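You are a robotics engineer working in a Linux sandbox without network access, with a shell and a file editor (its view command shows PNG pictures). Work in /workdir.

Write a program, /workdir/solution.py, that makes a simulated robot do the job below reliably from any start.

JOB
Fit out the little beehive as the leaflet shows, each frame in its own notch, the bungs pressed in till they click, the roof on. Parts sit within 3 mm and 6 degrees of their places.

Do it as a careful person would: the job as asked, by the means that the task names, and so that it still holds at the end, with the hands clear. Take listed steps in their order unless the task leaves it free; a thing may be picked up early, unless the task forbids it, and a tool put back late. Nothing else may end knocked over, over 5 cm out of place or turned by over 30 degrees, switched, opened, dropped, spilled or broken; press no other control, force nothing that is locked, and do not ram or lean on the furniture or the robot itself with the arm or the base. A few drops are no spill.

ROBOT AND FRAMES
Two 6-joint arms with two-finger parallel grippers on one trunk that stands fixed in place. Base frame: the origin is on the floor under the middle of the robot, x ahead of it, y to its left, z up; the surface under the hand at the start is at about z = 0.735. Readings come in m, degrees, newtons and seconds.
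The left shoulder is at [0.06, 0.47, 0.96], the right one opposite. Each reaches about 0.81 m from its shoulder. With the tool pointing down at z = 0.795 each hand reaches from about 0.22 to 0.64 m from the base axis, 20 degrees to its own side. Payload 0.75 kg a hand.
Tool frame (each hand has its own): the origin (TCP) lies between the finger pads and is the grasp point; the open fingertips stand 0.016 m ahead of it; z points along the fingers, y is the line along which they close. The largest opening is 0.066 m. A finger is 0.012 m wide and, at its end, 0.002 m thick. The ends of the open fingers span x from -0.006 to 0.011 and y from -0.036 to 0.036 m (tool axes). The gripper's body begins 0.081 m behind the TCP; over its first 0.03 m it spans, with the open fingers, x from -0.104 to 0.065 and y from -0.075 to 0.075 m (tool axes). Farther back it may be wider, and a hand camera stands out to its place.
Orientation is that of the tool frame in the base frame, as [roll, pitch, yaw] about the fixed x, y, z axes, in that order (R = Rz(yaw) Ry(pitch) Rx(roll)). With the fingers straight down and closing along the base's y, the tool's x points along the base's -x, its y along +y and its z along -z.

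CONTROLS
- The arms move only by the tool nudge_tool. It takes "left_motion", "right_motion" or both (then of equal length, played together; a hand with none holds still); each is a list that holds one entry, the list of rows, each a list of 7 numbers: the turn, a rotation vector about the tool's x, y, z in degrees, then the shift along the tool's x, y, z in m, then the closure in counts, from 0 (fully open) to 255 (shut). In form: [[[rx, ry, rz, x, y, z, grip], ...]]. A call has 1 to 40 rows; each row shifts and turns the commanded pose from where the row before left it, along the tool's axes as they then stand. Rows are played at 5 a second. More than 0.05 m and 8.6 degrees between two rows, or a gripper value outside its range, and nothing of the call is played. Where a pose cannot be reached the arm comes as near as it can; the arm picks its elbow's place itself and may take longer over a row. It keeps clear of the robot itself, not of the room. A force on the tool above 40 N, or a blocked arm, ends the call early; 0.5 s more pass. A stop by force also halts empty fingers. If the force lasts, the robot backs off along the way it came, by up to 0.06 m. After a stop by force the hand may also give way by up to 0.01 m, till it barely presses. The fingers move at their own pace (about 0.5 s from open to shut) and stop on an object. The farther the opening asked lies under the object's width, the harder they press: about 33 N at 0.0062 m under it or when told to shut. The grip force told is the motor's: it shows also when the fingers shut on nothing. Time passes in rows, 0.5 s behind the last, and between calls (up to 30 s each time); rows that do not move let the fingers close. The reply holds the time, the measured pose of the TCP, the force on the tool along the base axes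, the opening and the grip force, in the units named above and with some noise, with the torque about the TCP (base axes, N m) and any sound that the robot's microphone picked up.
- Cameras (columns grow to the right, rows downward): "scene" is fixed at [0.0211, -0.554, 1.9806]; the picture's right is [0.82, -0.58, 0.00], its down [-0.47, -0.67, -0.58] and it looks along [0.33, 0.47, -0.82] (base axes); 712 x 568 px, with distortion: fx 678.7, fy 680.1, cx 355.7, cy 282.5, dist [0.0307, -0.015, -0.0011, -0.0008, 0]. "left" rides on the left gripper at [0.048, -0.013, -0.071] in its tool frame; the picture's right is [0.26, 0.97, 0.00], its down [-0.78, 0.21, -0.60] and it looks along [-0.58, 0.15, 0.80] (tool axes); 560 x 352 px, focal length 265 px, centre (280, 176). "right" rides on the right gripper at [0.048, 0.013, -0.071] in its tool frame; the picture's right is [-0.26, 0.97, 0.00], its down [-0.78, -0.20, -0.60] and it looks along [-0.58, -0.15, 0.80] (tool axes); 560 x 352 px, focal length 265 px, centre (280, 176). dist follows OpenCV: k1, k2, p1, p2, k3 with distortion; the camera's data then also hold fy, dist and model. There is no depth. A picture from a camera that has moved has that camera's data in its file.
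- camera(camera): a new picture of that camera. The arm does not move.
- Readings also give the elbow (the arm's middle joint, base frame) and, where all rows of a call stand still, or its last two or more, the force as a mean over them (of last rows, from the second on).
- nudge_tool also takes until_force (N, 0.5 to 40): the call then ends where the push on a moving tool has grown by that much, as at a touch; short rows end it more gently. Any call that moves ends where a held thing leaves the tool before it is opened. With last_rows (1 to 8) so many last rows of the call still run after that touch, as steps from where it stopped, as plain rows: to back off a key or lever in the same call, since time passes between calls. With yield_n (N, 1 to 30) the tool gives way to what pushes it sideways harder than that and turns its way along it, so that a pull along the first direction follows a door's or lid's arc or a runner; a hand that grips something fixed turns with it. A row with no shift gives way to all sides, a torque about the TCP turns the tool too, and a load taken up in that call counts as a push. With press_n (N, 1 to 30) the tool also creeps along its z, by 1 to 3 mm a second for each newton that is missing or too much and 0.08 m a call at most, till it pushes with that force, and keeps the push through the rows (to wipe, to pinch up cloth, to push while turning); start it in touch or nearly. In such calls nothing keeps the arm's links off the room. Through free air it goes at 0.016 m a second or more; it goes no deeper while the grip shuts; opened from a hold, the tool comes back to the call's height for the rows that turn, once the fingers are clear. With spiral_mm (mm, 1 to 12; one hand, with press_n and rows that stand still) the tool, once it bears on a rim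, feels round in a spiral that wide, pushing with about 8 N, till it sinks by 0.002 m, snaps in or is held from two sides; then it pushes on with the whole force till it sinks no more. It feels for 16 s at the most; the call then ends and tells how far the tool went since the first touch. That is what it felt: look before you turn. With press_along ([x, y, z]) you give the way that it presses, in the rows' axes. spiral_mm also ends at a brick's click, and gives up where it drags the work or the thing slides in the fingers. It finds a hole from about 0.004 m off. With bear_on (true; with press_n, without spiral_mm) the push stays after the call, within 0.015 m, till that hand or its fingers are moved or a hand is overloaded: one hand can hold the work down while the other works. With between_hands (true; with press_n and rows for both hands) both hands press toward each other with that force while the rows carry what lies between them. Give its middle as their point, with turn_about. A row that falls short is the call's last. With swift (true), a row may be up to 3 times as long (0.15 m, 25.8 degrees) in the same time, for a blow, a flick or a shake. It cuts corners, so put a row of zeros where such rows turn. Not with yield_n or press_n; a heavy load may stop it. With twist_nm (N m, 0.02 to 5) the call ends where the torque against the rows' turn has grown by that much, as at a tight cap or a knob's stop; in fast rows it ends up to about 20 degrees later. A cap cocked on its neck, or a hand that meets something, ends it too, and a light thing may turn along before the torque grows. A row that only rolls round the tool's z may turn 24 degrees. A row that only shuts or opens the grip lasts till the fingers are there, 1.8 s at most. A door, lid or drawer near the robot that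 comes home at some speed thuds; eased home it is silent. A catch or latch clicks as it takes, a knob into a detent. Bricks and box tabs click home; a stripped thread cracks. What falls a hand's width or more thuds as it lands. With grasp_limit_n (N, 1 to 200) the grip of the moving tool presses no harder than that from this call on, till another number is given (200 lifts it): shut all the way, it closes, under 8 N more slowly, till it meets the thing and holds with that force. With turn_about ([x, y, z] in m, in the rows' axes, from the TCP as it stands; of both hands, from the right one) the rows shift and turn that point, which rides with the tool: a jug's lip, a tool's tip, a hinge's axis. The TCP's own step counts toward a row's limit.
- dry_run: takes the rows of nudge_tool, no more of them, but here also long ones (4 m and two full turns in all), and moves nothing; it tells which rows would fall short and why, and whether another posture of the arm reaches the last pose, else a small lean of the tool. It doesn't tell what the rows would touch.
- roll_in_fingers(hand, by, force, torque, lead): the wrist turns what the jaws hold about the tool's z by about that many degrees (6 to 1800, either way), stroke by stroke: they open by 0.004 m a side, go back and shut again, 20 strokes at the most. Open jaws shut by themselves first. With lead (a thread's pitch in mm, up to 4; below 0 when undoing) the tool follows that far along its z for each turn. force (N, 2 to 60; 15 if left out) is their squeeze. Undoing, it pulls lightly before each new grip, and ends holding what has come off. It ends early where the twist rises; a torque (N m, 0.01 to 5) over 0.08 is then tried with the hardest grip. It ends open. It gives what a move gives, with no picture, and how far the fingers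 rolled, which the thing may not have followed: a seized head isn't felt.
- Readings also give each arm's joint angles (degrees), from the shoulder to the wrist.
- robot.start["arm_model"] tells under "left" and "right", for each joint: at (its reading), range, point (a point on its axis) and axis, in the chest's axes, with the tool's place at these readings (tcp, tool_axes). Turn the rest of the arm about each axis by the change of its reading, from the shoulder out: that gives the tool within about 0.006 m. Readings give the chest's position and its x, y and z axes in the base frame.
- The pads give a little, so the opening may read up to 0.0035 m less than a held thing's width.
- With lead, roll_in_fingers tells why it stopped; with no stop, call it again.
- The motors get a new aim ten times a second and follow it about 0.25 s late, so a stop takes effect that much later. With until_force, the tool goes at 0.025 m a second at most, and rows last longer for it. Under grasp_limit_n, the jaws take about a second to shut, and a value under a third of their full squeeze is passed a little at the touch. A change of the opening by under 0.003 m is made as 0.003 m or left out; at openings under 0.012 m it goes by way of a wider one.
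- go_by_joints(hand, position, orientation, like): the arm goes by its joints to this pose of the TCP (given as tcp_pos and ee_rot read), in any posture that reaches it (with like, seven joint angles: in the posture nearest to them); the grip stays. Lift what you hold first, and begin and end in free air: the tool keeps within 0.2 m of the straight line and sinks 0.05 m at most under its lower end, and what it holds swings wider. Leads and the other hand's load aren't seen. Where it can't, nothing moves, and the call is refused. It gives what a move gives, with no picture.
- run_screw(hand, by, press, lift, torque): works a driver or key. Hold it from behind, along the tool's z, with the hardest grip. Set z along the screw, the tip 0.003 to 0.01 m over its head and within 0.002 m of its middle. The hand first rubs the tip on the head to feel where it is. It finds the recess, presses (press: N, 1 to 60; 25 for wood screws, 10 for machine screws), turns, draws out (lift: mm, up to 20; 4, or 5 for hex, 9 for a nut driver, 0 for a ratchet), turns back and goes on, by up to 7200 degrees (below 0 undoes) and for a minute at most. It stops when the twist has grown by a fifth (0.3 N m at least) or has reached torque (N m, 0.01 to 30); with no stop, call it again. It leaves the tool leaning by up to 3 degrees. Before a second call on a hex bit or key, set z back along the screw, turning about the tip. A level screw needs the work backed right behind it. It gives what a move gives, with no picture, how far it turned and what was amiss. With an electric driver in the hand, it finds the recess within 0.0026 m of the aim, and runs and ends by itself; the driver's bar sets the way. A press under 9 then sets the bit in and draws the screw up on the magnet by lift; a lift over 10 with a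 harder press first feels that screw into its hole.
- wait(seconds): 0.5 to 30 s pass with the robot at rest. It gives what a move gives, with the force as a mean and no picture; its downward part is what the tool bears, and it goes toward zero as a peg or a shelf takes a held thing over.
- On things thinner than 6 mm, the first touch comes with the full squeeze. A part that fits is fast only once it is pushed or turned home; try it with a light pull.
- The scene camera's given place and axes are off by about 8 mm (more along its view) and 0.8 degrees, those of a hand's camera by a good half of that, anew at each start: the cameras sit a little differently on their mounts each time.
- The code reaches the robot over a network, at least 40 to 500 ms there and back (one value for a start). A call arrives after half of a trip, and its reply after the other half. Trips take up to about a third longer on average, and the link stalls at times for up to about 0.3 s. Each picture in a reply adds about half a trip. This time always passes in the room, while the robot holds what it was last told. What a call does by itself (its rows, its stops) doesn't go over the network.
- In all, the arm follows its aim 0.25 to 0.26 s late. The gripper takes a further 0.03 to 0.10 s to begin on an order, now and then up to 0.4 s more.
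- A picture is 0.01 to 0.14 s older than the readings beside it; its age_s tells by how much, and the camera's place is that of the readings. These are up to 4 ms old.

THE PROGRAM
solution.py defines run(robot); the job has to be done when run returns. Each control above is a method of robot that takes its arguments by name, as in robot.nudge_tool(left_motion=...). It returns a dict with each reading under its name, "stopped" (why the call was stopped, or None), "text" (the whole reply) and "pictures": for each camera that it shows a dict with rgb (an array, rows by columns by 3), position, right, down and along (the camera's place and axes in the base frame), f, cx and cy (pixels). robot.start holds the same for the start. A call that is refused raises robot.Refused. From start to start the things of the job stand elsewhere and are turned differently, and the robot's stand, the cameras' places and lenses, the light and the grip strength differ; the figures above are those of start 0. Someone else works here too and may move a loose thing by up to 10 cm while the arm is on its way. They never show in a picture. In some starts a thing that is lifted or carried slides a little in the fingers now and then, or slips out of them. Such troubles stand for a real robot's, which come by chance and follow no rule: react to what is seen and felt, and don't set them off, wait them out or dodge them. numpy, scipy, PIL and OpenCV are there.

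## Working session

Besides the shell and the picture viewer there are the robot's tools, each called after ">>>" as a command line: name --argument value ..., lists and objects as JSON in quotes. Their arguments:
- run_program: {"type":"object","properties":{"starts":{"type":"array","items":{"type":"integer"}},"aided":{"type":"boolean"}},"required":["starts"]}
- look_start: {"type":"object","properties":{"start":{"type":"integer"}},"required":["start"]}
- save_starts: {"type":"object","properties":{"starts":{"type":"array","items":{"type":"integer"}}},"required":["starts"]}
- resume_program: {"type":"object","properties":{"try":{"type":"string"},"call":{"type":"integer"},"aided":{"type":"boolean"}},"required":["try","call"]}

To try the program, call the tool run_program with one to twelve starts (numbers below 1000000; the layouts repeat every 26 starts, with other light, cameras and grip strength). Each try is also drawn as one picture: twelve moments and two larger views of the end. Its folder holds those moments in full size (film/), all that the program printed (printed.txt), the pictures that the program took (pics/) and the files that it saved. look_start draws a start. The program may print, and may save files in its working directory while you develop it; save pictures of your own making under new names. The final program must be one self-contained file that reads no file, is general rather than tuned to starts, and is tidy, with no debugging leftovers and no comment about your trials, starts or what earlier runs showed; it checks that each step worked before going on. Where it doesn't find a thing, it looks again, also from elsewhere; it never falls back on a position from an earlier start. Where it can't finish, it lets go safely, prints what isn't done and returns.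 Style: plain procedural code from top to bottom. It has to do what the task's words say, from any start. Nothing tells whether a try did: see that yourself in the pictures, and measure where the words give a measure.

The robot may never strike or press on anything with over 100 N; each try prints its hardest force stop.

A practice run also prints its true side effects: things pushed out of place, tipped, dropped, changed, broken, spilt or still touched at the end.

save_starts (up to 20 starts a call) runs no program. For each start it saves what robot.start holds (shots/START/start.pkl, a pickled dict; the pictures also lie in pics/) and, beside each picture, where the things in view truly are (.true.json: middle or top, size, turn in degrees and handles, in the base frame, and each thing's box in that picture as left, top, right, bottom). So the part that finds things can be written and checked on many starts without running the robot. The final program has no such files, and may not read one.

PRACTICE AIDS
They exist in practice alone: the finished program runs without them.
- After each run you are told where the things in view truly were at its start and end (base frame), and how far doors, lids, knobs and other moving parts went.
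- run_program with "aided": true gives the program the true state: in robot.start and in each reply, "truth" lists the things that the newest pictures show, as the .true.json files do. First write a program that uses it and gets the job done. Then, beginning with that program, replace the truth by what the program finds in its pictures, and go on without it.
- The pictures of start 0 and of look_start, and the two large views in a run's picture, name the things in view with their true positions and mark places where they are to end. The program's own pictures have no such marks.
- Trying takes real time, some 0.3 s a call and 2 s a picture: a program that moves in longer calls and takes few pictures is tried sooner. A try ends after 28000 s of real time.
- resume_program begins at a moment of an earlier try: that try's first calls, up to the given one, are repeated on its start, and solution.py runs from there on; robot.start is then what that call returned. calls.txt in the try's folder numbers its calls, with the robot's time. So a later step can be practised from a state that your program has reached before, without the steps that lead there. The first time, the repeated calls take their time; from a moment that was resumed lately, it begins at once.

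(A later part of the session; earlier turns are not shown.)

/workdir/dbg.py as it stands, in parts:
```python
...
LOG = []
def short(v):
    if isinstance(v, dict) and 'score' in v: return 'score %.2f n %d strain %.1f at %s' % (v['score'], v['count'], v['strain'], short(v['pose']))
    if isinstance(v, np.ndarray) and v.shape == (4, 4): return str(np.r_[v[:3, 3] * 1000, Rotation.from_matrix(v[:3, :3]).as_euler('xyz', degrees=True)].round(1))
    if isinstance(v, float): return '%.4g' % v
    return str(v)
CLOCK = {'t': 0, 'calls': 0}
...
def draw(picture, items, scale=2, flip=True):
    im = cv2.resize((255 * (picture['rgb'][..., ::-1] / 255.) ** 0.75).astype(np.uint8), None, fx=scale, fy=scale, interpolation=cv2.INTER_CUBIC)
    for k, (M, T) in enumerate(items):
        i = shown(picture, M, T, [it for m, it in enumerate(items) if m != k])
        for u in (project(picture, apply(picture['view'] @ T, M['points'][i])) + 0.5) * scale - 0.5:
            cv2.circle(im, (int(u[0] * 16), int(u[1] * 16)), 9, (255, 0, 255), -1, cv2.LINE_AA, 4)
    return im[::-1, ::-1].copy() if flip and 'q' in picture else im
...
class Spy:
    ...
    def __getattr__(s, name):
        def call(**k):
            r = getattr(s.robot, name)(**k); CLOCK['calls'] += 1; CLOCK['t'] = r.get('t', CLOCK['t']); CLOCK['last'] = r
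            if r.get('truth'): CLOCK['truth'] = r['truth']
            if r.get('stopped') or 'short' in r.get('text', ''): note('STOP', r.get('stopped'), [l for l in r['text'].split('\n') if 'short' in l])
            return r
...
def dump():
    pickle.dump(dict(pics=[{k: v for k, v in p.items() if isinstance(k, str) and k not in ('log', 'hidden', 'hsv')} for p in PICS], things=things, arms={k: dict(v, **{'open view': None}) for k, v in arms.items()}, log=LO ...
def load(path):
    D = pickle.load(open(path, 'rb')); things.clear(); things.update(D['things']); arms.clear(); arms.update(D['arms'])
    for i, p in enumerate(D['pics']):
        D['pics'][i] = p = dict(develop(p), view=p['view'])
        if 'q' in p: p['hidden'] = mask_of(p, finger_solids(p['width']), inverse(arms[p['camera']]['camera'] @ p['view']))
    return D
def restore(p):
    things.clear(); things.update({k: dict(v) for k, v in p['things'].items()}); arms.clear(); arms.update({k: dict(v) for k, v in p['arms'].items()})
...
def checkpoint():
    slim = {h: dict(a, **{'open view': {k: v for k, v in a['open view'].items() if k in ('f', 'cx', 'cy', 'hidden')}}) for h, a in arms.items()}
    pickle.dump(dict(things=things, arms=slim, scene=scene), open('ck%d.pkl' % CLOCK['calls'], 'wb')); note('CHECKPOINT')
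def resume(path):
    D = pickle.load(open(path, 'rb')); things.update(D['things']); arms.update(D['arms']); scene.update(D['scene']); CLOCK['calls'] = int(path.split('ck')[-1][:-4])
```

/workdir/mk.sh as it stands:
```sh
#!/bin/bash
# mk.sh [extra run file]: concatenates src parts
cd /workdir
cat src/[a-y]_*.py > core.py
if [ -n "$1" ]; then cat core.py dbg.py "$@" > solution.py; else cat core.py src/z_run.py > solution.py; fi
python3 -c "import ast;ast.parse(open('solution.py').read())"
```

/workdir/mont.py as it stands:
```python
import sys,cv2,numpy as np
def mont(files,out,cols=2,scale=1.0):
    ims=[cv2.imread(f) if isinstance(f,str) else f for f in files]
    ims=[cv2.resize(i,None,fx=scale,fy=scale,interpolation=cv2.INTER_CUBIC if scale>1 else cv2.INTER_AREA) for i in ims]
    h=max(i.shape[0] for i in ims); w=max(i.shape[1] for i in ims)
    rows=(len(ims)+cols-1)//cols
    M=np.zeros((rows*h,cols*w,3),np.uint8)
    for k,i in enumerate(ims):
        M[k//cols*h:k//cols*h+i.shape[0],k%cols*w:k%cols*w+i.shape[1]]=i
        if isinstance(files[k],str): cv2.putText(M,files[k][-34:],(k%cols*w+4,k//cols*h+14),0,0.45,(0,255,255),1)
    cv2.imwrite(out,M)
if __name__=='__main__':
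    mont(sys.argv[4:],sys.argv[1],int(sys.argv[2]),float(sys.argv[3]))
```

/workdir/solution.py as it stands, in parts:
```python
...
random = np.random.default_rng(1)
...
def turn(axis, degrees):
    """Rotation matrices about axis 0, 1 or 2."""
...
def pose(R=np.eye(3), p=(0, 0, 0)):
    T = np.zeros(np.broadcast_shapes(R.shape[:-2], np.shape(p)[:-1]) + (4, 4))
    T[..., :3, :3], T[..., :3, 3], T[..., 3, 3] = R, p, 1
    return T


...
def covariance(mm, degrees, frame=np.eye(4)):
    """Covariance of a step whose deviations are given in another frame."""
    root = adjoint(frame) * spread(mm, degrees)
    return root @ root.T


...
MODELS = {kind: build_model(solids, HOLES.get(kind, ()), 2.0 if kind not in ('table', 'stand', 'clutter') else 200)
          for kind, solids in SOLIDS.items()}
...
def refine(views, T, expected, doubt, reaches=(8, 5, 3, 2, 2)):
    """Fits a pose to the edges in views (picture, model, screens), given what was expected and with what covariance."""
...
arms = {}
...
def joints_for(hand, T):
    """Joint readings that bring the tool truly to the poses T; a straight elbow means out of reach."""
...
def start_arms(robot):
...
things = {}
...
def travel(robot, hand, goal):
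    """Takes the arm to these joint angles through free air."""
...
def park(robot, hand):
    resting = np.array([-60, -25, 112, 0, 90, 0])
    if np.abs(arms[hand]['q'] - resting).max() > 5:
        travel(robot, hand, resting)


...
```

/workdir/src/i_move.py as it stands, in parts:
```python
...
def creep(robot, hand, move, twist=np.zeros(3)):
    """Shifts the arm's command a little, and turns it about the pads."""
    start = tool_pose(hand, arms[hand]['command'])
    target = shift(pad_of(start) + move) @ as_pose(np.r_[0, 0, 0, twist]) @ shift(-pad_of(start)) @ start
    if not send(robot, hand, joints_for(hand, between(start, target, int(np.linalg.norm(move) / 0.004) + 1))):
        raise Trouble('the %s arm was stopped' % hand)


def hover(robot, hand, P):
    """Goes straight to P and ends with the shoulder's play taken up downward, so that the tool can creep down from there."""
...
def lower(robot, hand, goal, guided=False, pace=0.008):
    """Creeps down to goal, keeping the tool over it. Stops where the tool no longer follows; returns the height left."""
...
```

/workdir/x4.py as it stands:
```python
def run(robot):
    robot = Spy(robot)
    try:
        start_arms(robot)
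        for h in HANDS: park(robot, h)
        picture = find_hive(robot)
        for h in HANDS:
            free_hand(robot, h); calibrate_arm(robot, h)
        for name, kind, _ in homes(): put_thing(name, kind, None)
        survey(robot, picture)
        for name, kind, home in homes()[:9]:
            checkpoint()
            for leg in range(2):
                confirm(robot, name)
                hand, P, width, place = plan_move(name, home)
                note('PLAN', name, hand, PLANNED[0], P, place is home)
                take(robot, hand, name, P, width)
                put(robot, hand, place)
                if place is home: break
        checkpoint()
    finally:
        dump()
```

View /workdir/runs/020_start16/film.png

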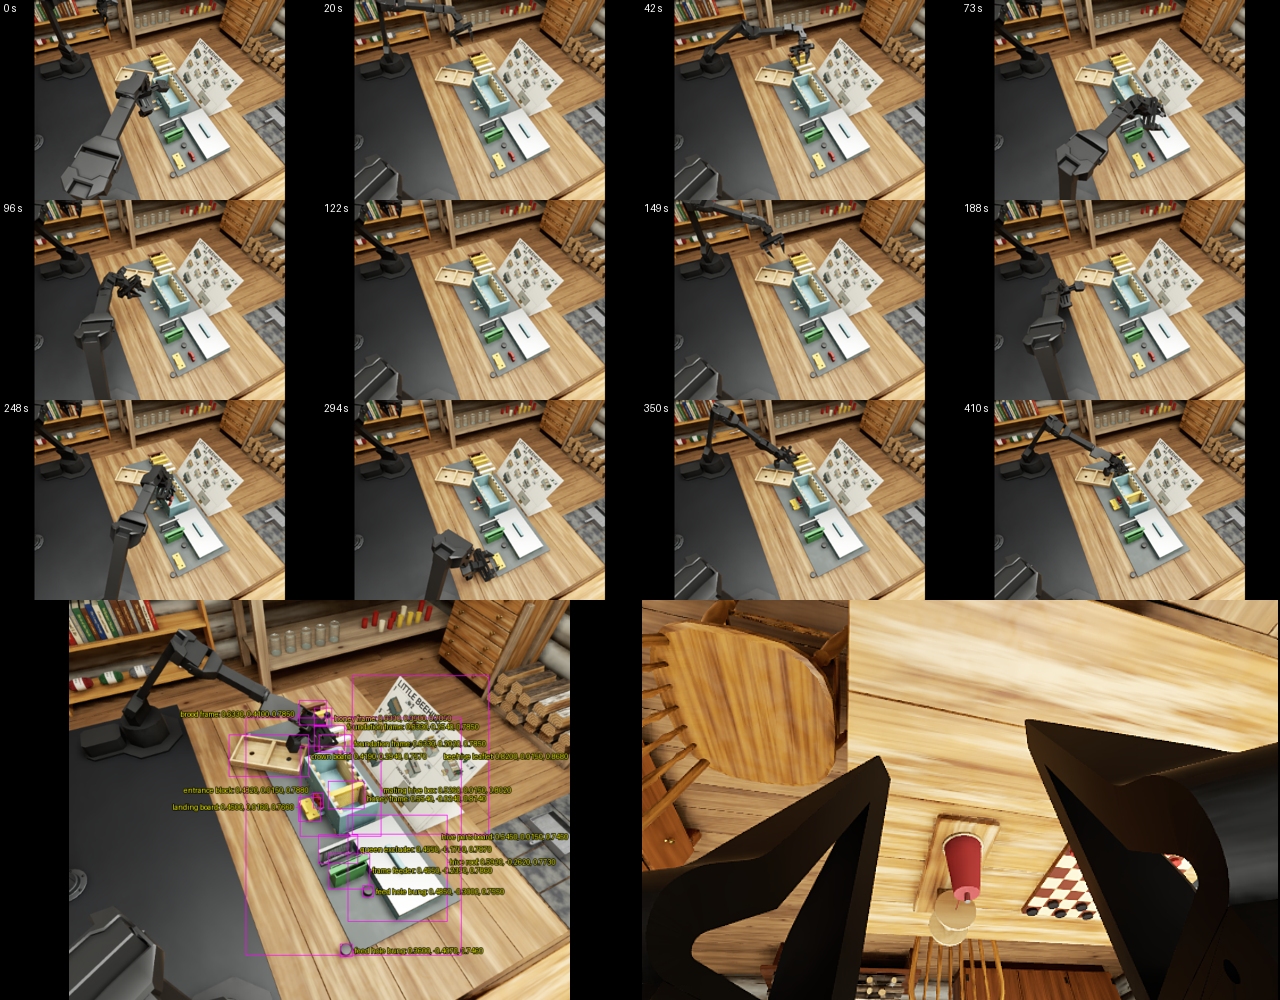

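```bash
cd /workdir
sed -n '1,3p;54,58p;174,176p' runs/020_start16/calls.txt | cut -c1-200
python3 - <<'EOF'
s=open('/workdir/dbg.py').read()
s=s.replace("            if r.get('truth'):","            if name == 'nudge_tool': LOG.append(dict(call=CLOCK['calls'], k=k, r={a: b for a, b in r.items() if a not in ('pictures', 'truth')}, before={h: (a['q'].copy(), a['command'].copy()) for h, a in arms.items()}))\n            if r.get('truth'):")
open('/workdir/dbg.py','w').write(s)
EOF
cat > x5.py <<'EOF'
DOWN = np.diag([-1., 1, -1])
def run(robot):
    robot = Spy(robot)
    try:
        start_arms(robot); h = 'right'; a = arms[h]
        park(robot, 'left')
        for tilt, y in ((50, 0.0), (35, -0.09), (20, -0.3)):
            T = pose(turn(1, -tilt) @ DOWN @ turn(2, 180), [0.545, y, 0.93]); q0 = joints_for(h, T)
            travel(robot, h, q0)
            for rep in range(3):
                hover(robot, h, T)
                for k in range(22):
                    creep(robot, h, np.r_[random.normal(size=2) * 0.0007 * (rep > 0), -0.002 * (k % 3 if rep < 2 else 2)])
    finally:
        dump()
EOF
./mk.sh x5.py
cat > t32.py <<'EOF'
from solution import *
from mont import mont
D=load('runs/020_start16/log.pkl')
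ims=[]
for p in D['pics']:
    if p['call'] in (57,59,67,175):
        restore(p); T=things['roof']['pose']; print(p['call'],short(refine([(p,MODELS['roof'],())],T,T,covariance(1,1))))
        ims.append(draw(p,[(MODELS['roof'],T)] if p['call']<100 else [],1.5))
mont(ims,'v/m.png',2,1)
EOF
python3 t32.py
```

```text
1 3.6 s nudge_tool
2 10.3 s nudge_tool
3 10.3 s camera
54 194.8 s nudge_tool
55 194.9 s camera
56 218.6 s nudge_tool
57 218.7 s camera
58 226.5 s nudge_tool
174 399.0 s nudge_tool
175 399.2 s camera
176 402.1 s nudge_tool
57 score 0.99 n 44 strain 0.5 at [ 612.7 -286.3  744.3    0.3   -0.3  179.5]
59 score 0.01 n 158 strain 0.0 at [ 612.2 -286.8  744.4    0.1    0.   179.2]
67 score 0.02 n 54 strain 0.0 at [ 612.3 -286.8  744.4    0.2   -0.1  179.5]
175 score 0.10 n 275 strain 0.1 at [ 612.2 -286.9  744.5   -0.    -0.1  179.5]
```

>>> run_program --starts '[16]'

```text
start 16: the program ran to its end; ended at 219 s after 212 calls; force stops 0; side effects: none; picture: runs/021_start16/film.png
truly, at the start (base frame, m): mating hive box middle [0.526, 0.015, 0.802], turned -90.0 degrees; honey frame middle [0.633, 0.358, 0.785], turned -90.0 degrees; foundation frame middle [0.633, 0.202, 0.785], turned -90.0 degrees; brood frame middle [0.633, 0.41, 0.785], turned -90.0 degrees; foundation frame middle [0.633, 0.254, 0.785], turned -90.0 degrees; honey frame middle [0.633, 0.306, 0.785], turned -90.0 degrees; queen excluder middle [0.455, -0.17, 0.787], turned -90.0 degrees; frame feeder middle [0.455, -0.235, 0.786], turned -90.0 degrees; landing board middle [0.42, -0.36, 0.754], turned -90.0 degrees; entrance block middle [0.49, -0.37, 0.766], turned -90.0 degrees; crown board middle [0.419, 0.294, 0.757], turned -38.0 degrees; hive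 roof middle [0.623, -0.282, 0.773], turned -90.0 degrees; feed hole bung middle [0.485, -0.3, 0.755], turned -90.0 degrees; feed hole bung middle [0.36, -0.407, 0.746], turned 166.0 degrees; hive parts board middle [0.545, 0.015, 0.745], turned -90.0 degrees
truly, at the end (base frame, m): mating hive box middle [0.53, -0.014, 0.802], turned -94.0 degrees; honey frame middle [0.633, 0.357, 0.785], turned -90.0 degrees; foundation frame middle [0.633, 0.201, 0.785], turned -90.0 degrees; brood frame middle [0.633, 0.409, 0.785], turned -90.0 degrees; foundation frame middle [0.633, 0.253, 0.785], turned -90.0 degrees; honey frame middle [0.633, 0.305, 0.785], turned -90.0 degrees; queen excluder middle [0.455, -0.171, 0.787], turned -90.0 degrees; frame feeder middle [0.455, -0.235, 0.786], turned -90.0 degrees; landing board middle [0.42, -0.361, 0.754], turned -90.0 degrees; entrance block middle [0.49, -0.371, 0.766], turned -90.0 degrees; crown board middle [0.419, 0.293, 0.757], turned -38.0 degrees; hive roof middle [0.623, -0.285, 0.773], turned -90.0 degrees; feed hole bung middle [0.485, -0.301, 0.755], turned -90.0 degrees; feed hole bung middle [0.36, -0.407, 0.746], turned 166.0 degrees; hive parts board middle [0.545, 0.014, 0.745], turned -90.0 degrees; beehive leaflet middle [0.82, 0.015, 0.868], turned -90.0 degrees
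```

View /workdir/v/m.png

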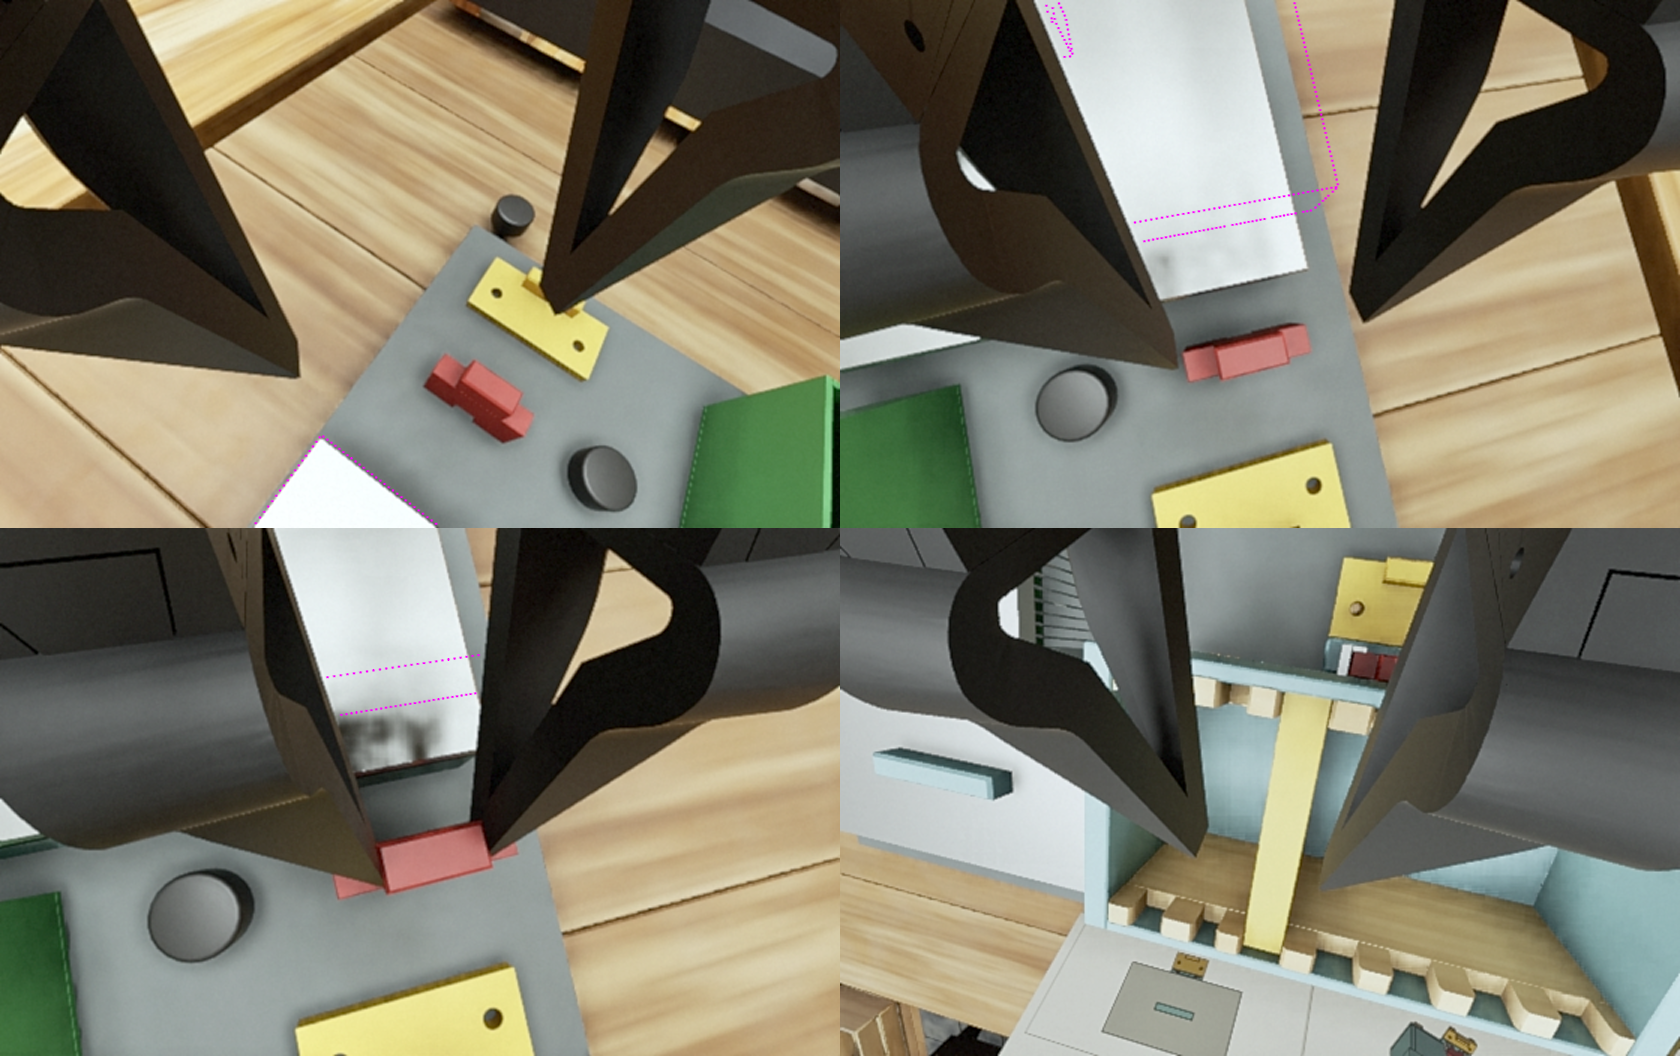

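```bash
cd /workdir && ls && wc -l src/*.py dbg.py && cat mk.sh && cat src/a_geo.py src/b_models.py
```

```text
bundle.py
core.py
dbg.py
dyn.py
dyn2.py
dyn3.py
explore_head.py
fing.py
head2.py
head3.py
k0.py
kin.py
mk.sh
models.py
mont.py
pics
plot.py
runs
shots
show.py
solution.py
src
start0
t1.py
t10.py
t11.py
t12.py
t13.py
t14.py
t15.py
t16.py
t17.py
t18.py
t19.py
t2.py
t20.py
t21.py
t22.py
t23.py
t24.py
t25.py
t26.py
t27.py
t28.py
t3.py
t30.py
t31.py
t32.py
t4.py
t5.py
t6.py
t7.py
t8.py
t9.py
tr.py
truth.py
v
vis.py
x1.py
x2.py
x3.py
x4.py
x5.py
zoom.py
   86 src/a_geo.py
  153 src/b_models.py
  155 src/c_vision.py
  165 src/d_arm.py
  123 src/e_space.py
  153 src/f_look.py
  238 src/g_find.py
  177 src/h_plan.py
  142 src/i_move.py
   54 dbg.py
 1446 total
#!/bin/bash
# mk.sh [extra run file]: concatenates src parts
cd /workdir
cat src/[a-y]_*.py > core.py
if [ -n "$1" ]; then cat core.py dbg.py "$@" > solution.py; else cat core.py src/z_run.py > solution.py; fi
python3 -c "import ast;ast.parse(open('solution.py').read())"
"""Fits out the little beehive with two arms, guided by the cameras.

Every thing of the kit is a set of convex solids whose edges are fitted to the pictures. The hive
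serves to calibrate both arms; then each part is found, gripped, measured in the fingers, put in
its place and checked there. Lengths are in m, those of the solids in mm, angles in degrees.
"""
import itertools

import cv2
import numpy as np
from scipy.spatial import ConvexHull, KDTree
from scipy.spatial.transform import Rotation

random = np.random.default_rng(1)
X, Y, Z = np.eye(3)


# ---------------------------------------------------------------- poses

def turn(axis, degrees):
    """Rotation matrices about axis 0, 1 or 2."""
    angle = np.radians(degrees)
    i, j = (axis + 1) % 3, (axis + 2) % 3
    R = np.zeros(np.shape(angle) + (3, 3))
    R[..., axis, axis] = 1
    R[..., i, i] = R[..., j, j] = np.cos(angle)
    R[..., j, i], R[..., i, j] = np.sin(angle), -np.sin(angle)
    return R


def pose(R=np.eye(3), p=(0, 0, 0)):
    T = np.zeros(np.broadcast_shapes(R.shape[:-2], np.shape(p)[:-1]) + (4, 4))
    T[..., :3, :3], T[..., :3, 3], T[..., 3, 3] = R, p, 1
    return T


def shift(p):
    return pose(p=p)


def inverse(T):
    R = np.swapaxes(T[..., :3, :3], -1, -2)
    return pose(R, -(R @ T[..., :3, 3:])[..., 0])


def apply(T, points):
    return np.asarray(points) @ np.swapaxes(T[..., :3, :3], -1, -2) + T[..., None, :3, 3]


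def as_pose(step):
    """The pose of a step: a shift and a rotation vector in radians."""
    return pose(Rotation.from_rotvec(step[..., 3:]).as_matrix(), step[..., :3])


def as_step(T):
    return np.concatenate([T[..., :3, 3], Rotation.from_matrix(T[..., :3, :3]).as_rotvec()], -1)


def adjoint(T):
    """Carries a small step in the frame T over into the frame that T is given in."""
    R = T[:3, :3]
    return np.block([[R, np.cross(T[:3, 3], R.T).T], [0 * R, R]])


def spread(mm, degrees):
    """Standard deviations of a step."""
    return np.r_[np.broadcast_to(mm, 3) / 1000, np.radians(np.broadcast_to(degrees, 3))]


def covariance(mm, degrees, frame=np.eye(4)):
    """Covariance of a step whose deviations are given in another frame."""
    root = adjoint(frame) * spread(mm, degrees)
    return root @ root.T


def between(start, end, count):
    """Poses along the straight way from start to end, the start left out."""
    return start @ as_pose(np.linspace(0, 1, count + 1)[1:, None] * as_step(inverse(start) @ end))


def apart(A, B):
    """Distance and angle between two poses."""
    step = as_step(inverse(A) @ B)
    return np.linalg.norm(step[..., :3], axis=-1), np.degrees(np.linalg.norm(step[..., 3:], axis=-1))


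# ---------------------------------------------------------------- shapes of the kit

def box(x0, x1, y0, y1, z0, z1):
    return np.array([[x, y, z] for x in (x0, x1) for y in (y0, y1) for z in (z0, z1)], float)


def bevelled(x0, x1, y0, y1, z0, z1, by):
    return np.vstack([box(x0, x1, y0, y1, z0, z1 - by), box(x0 + by, x1 - by, y0 + by, y1 - by, z0, z1)])


def rounded(x0, x1, y0, y1, z0, z1, by):
    return np.vstack([box(x0, x1, y0 + by, y1 - by, z0 + by, z1 - by), box(x0 + by, x1 - by, y0, y1, z0 + by, z1 - by),
                      box(x0 + by, x1 - by, y0 + by, y1 - by, z0, z1)])


def ring(x, y, z, radius, count=24):
    angle = np.arange(count) * 2 * np.pi / count
    return np.c_[x + radius * np.cos(angle), y + radius * np.sin(angle), np.full(count, z)]


def turned(x, y, profile, count=24):
    return np.vstack([ring(x, y, z, radius, count) for z, radius in profile])


def mirrored(axis, *solids):
    flip = 1 - 2 * np.eye(3)[axis]
    return list(solids) + [(stuff, corners * flip) for stuff, corners in solids]


NOTCHES = [(97, 19.1), (63, 19.1), (29, 19.1), (-5, 19.1), (-39, 19.1), (-66, 11.1), (-95, 15.1)]


def hive_solids():
    """The hive: x leads from its entrance to its back, z up from its feet."""
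    solids = [('teal', box(-66, 66, -127, 127, 13.6, 23.4)), ('teal', rounded(-85, -60, -40.2, 40.2, 12, 21.8, 2)),
              ('black', box(-66.3, -66, -20, 20, 21.8, 33.8))]
    solids += mirrored(0, ('teal', box(59.9, 66, -114.9, 114.9, 23.4, 116.1)),
                       ('wood', box(49.8, 59.9, -114.9, 114.9, 23.4, 98.9)))
    solids += mirrored(1, ('teal', box(-66, 66, 114.9, 127, 23.4, 116.1)),
                       ('metal', box(-81.6, -66, 25.8, 31, 21.8, 39.8)),
                       ('metal', box(-81.6, -79.1, 18, 25.8, 21.8, 39.8)),
                       ('wood', rounded(-124.2, -60, 19.9, 36.2, 2, 11.8, 2)),
                       ('peg', turned(-101, 28, [(11.8, 2.9), (23.8, 2.9), (24.9, 2)], 12)),
                       *mirrored(0, ('wood', box(48, 62.5, 100.5, 116.8, 0, 13.6))))
    edges = [114.9] + [y + side * width / 2 for y, width in NOTCHES for side in (1, -1)] + [-114.9]
    for high, low in zip(edges[::2], edges[1::2]):
        crest = box(49.8, 59.9, low + (low > -114), high - (high < 114), 115, 117)
        solids += mirrored(0, ('wood', np.vstack([box(49.8, 59.9, low, high, 98.9, 115), crest])))
    return solids


def frame_solids(bar, comb):
    return [(bar, box(-59, 59, -9, 9, 71, 82)), ('comb', box(-39, 39, -comb, comb, 7, 71)),
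            ('wood', box(-39, 39, -8, 8, 0, 7))] + mirrored(0, ('wood', box(39, 45.5, -8, 8, 0, 71)))


def holder_solids(x, y, height):
    return (mirrored(1, ('holder', box(-x, x, y - 3.3, y, 0, height)))
            + mirrored(0, ('holder', box(x - 3.3, x, 3.3 - y, y - 3.3, 0, height))))


def finger_solids(width):
    """The fingers in the tool's frame: a wedge, a bulge and a base each."""
    wedge = np.array([[8, 0.36, 16.2], [-1.55, 0.1, 15.6], [8, 1.85, 16.2], [-1.55, 1.6, 15.6],
                      [21, 7, -47], [-27.5, 7.2, -57], [21, 28.8, -47], [-27.5, 33, -57]])
    bulge = turned(14.5, -51.4, [(7.8, 12.9), (25, 12.9)], 16)[:, [0, 2, 1]]
    aside = Y * width * 500
    return mirrored(1, ('wedge', wedge + aside), ('bulge', bulge + aside), ('base', box(-25, 24, 8, 25, -68, -54) + aside))


HAND_BODY = [('rail', box(-27, 30, -75, 75, -111, -81)), ('motor', box(-30, 30, -25, 25, -215, -111)),
             ('bracket', box(-65, -30, -14, 14, -135, -112)), ('camera', box(30, 65, -25, 25, -90, -62)),
             ('block', apply(pose(turn(1, 25), [-82.5, 0, -104.6]), box(-22, 22, -22, 22, -30, 0)))]
SOLIDS = {
    'hive': hive_solids(),
    'block': [('red', box(-6, 6, -25, 25, 8, 30)), ('red', bevelled(-6, 6, -13, 13, 30, 44, 1))]
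    + mirrored(1, ('red', box(-6, 6, 6, 25, 0, 8))),
    'landing': [('yellow', box(-19.5, 19.5, -40, 40, 0, 7.6)), ('yellow', bevelled(-19.5, -9.5, -18, 18, 7.6, 19.6, 1))],
    'honey': frame_solids('yellow', 8),
    'brood': frame_solids('brown', 8),
    'foundation': frame_solids('white', 1.5),
    'excluder': [('metal', box(-59, 59, -5, 5, 76.5, 87)), ('metal', box(-42.3, 42.3, -3, 3, 0, 8))]
    + mirrored(0, ('metal', box(42.3, 48.2, -3, 3, 0, 76.5))),
    'feeder': [('green', box(-59, 59, -7, 7, 73.3, 84))] + mirrored(1, ('green', box(-46.8, 46.8, 13.8, 17, 0, 72.2)))
    + mirrored(0, ('green', box(43.6, 46.8, -13.8, 13.8, 0, 72.2))),
    'crown': [('wood', box(-66, 66, -127, 127, 5, 10.6)), ('wood', box(-57.6, 57.6, -7, 7, 10.6, 27.8))]
    + mirrored(0, ('wood', box(57.6, 66, -127, 127, 10.6, 30))) + mirrored(1, ('wood', box(-57.6, 57.6, 118.4, 127, 10.6, 30))),
    'bung': [('black', turned(0, 0, [(7, 13), (8, 14), (21, 14), (22, 13)])), ('black', turned(0, 0, [(0, 8.5), (7, 8.5)]))],
    'roof': [('teal', bevelled(-8, 8, -45, 45, 38.3, 58.2, 1.5)), ('tin', box(-76, 76, -137, 137, 0, 38.3))],
    'frame holder': holder_solids(50, 12.8, 12),
    'excluder holder': holder_solids(51.6, 6.6, 10),
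    'board': [('grey', box(-175, 155, -440, 440, -9, 0))],
    'table': [('wood', box(-2000, 2000, -2000, 2000, -500, -9))],
    'stand': [('black', box(-500, 180, -650, 650, 0, 840))],
    'leaflet': [('paper', box(0, 150, -235, 235, 0, 305))],
    'clutter': [('any', box(-400, 300, -700, 700, 0, 95))],
}
HOLES = {'landing': [ring(4, y, 7.6, 3.55, 16) for y in (-28, 28)], 'crown': [ring(0, y, 10.6, 9) for y in (-69.6, 69.6)]}


def build_model(solids, holes=(), gap=2.0):
    """Points along those edges of the solids that can show, and the solids' bounding planes."""
    planes, edges = [], [(a, b, Z, Z, -1) for hole in holes for a, b in zip(hole, np.roll(hole, 1, 0))]
    for number, (_, corners) in enumerate(solids):
        hull = ConvexHull(corners)
        faces = hull.equations
        planes.append(faces[np.unique(faces.round(4) + 0.0, axis=0, return_index=True)[1]])
        for face, neighbours in enumerate(hull.neighbors):
            for corner, other in enumerate(neighbours):
                if other > face and faces[face, :3] @ faces[other, :3] < 0.9999:
                    ends = corners[np.delete(hull.simplices[face], corner)]
                    edges.append((*ends, faces[face, :3], faces[other, :3], number))
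    start, end, first, second, solid = map(np.array, zip(*edges))
    length = np.linalg.norm(end - start, axis=1)
    count = np.maximum(1, np.round(length / gap)).astype(int)
    edge = np.repeat(np.arange(len(edges)), count)
    points = start[edge] + (end - start)[edge] * np.concatenate([(np.arange(n) + 0.5) / n for n in count])[:, None]
    first, second, solid = first[edge], second[edge], solid[edge]
    most = max(map(len, planes))
    planes = np.array([np.resize(faces, (most, 4)) for faces in planes])

    # An edge is gone where a solid of the same stuff continues one of its faces, or where it is buried.
    ways = np.array([first - second, second - first, first + second])
    inside = np.array([(planes[..., :3] @ (points + 0.2 * way).T + planes[..., 3:]).max(1) < 0 for way in ways])
    inside &= np.arange(len(solids))[:, None] != solid
    beside = np.where(inside.any(1), inside.argmax(1), -1)
    filled = (beside >= 0).sum(0)
    stuff = np.array([name for name, _ in solids] + ['hole'])
    keep = (solid < 0) | (filled % 2 == 0) | ((filled == 1) & (stuff[beside[:2].max(0)] != stuff[solid]))
    outward = ways[np.where(beside[2] < 0, 2, np.where(beside[0] < 0, 0, 1)), np.arange(len(points))]
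    samples = dict(points=points / 1000, along=((end - start) / count[:, None])[edge] / 1000, outward=outward / 4000,
                   first=first, second=second, stuff=stuff[solid], convex=(filled == 0) & (solid >= 0),
                   smooth=(solid >= 0) & ((first * second).sum(1) > 0.85))
    return dict({key: value[keep] for key, value in samples.items()}, planes=planes * [1, 1, 1, 0.001],
                boxes=np.array([[corners.min(0), corners.max(0)] for _, corners in solids]) / 1000)


def surface_points(solids, gap):
    """The solids' corners, and points on their faces about gap apart."""
    points = []
    for _, corners in solids:
        triangles = corners[ConvexHull(corners).simplices]
        count = int(2 * np.ptp(corners, axis=0).max() / gap) + 1
        shares = np.array([(i, j, count - i - j) for i in range(count + 1) for j in range(count + 1 - i)]) / count
        dense = np.vstack([corners, *(shares @ triangles)])
        points += [corners[::len(corners) // 12 + 1], dense[np.unique(np.round(dense / gap), axis=0, return_index=True)[1]]]
    return np.unique(np.vstack(points), axis=0) / 1000


MODELS = {kind: build_model(solids, HOLES.get(kind, ()), 2.0 if kind not in ('table', 'stand', 'clutter') else 200)
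          for kind, solids in SOLIDS.items()}
```

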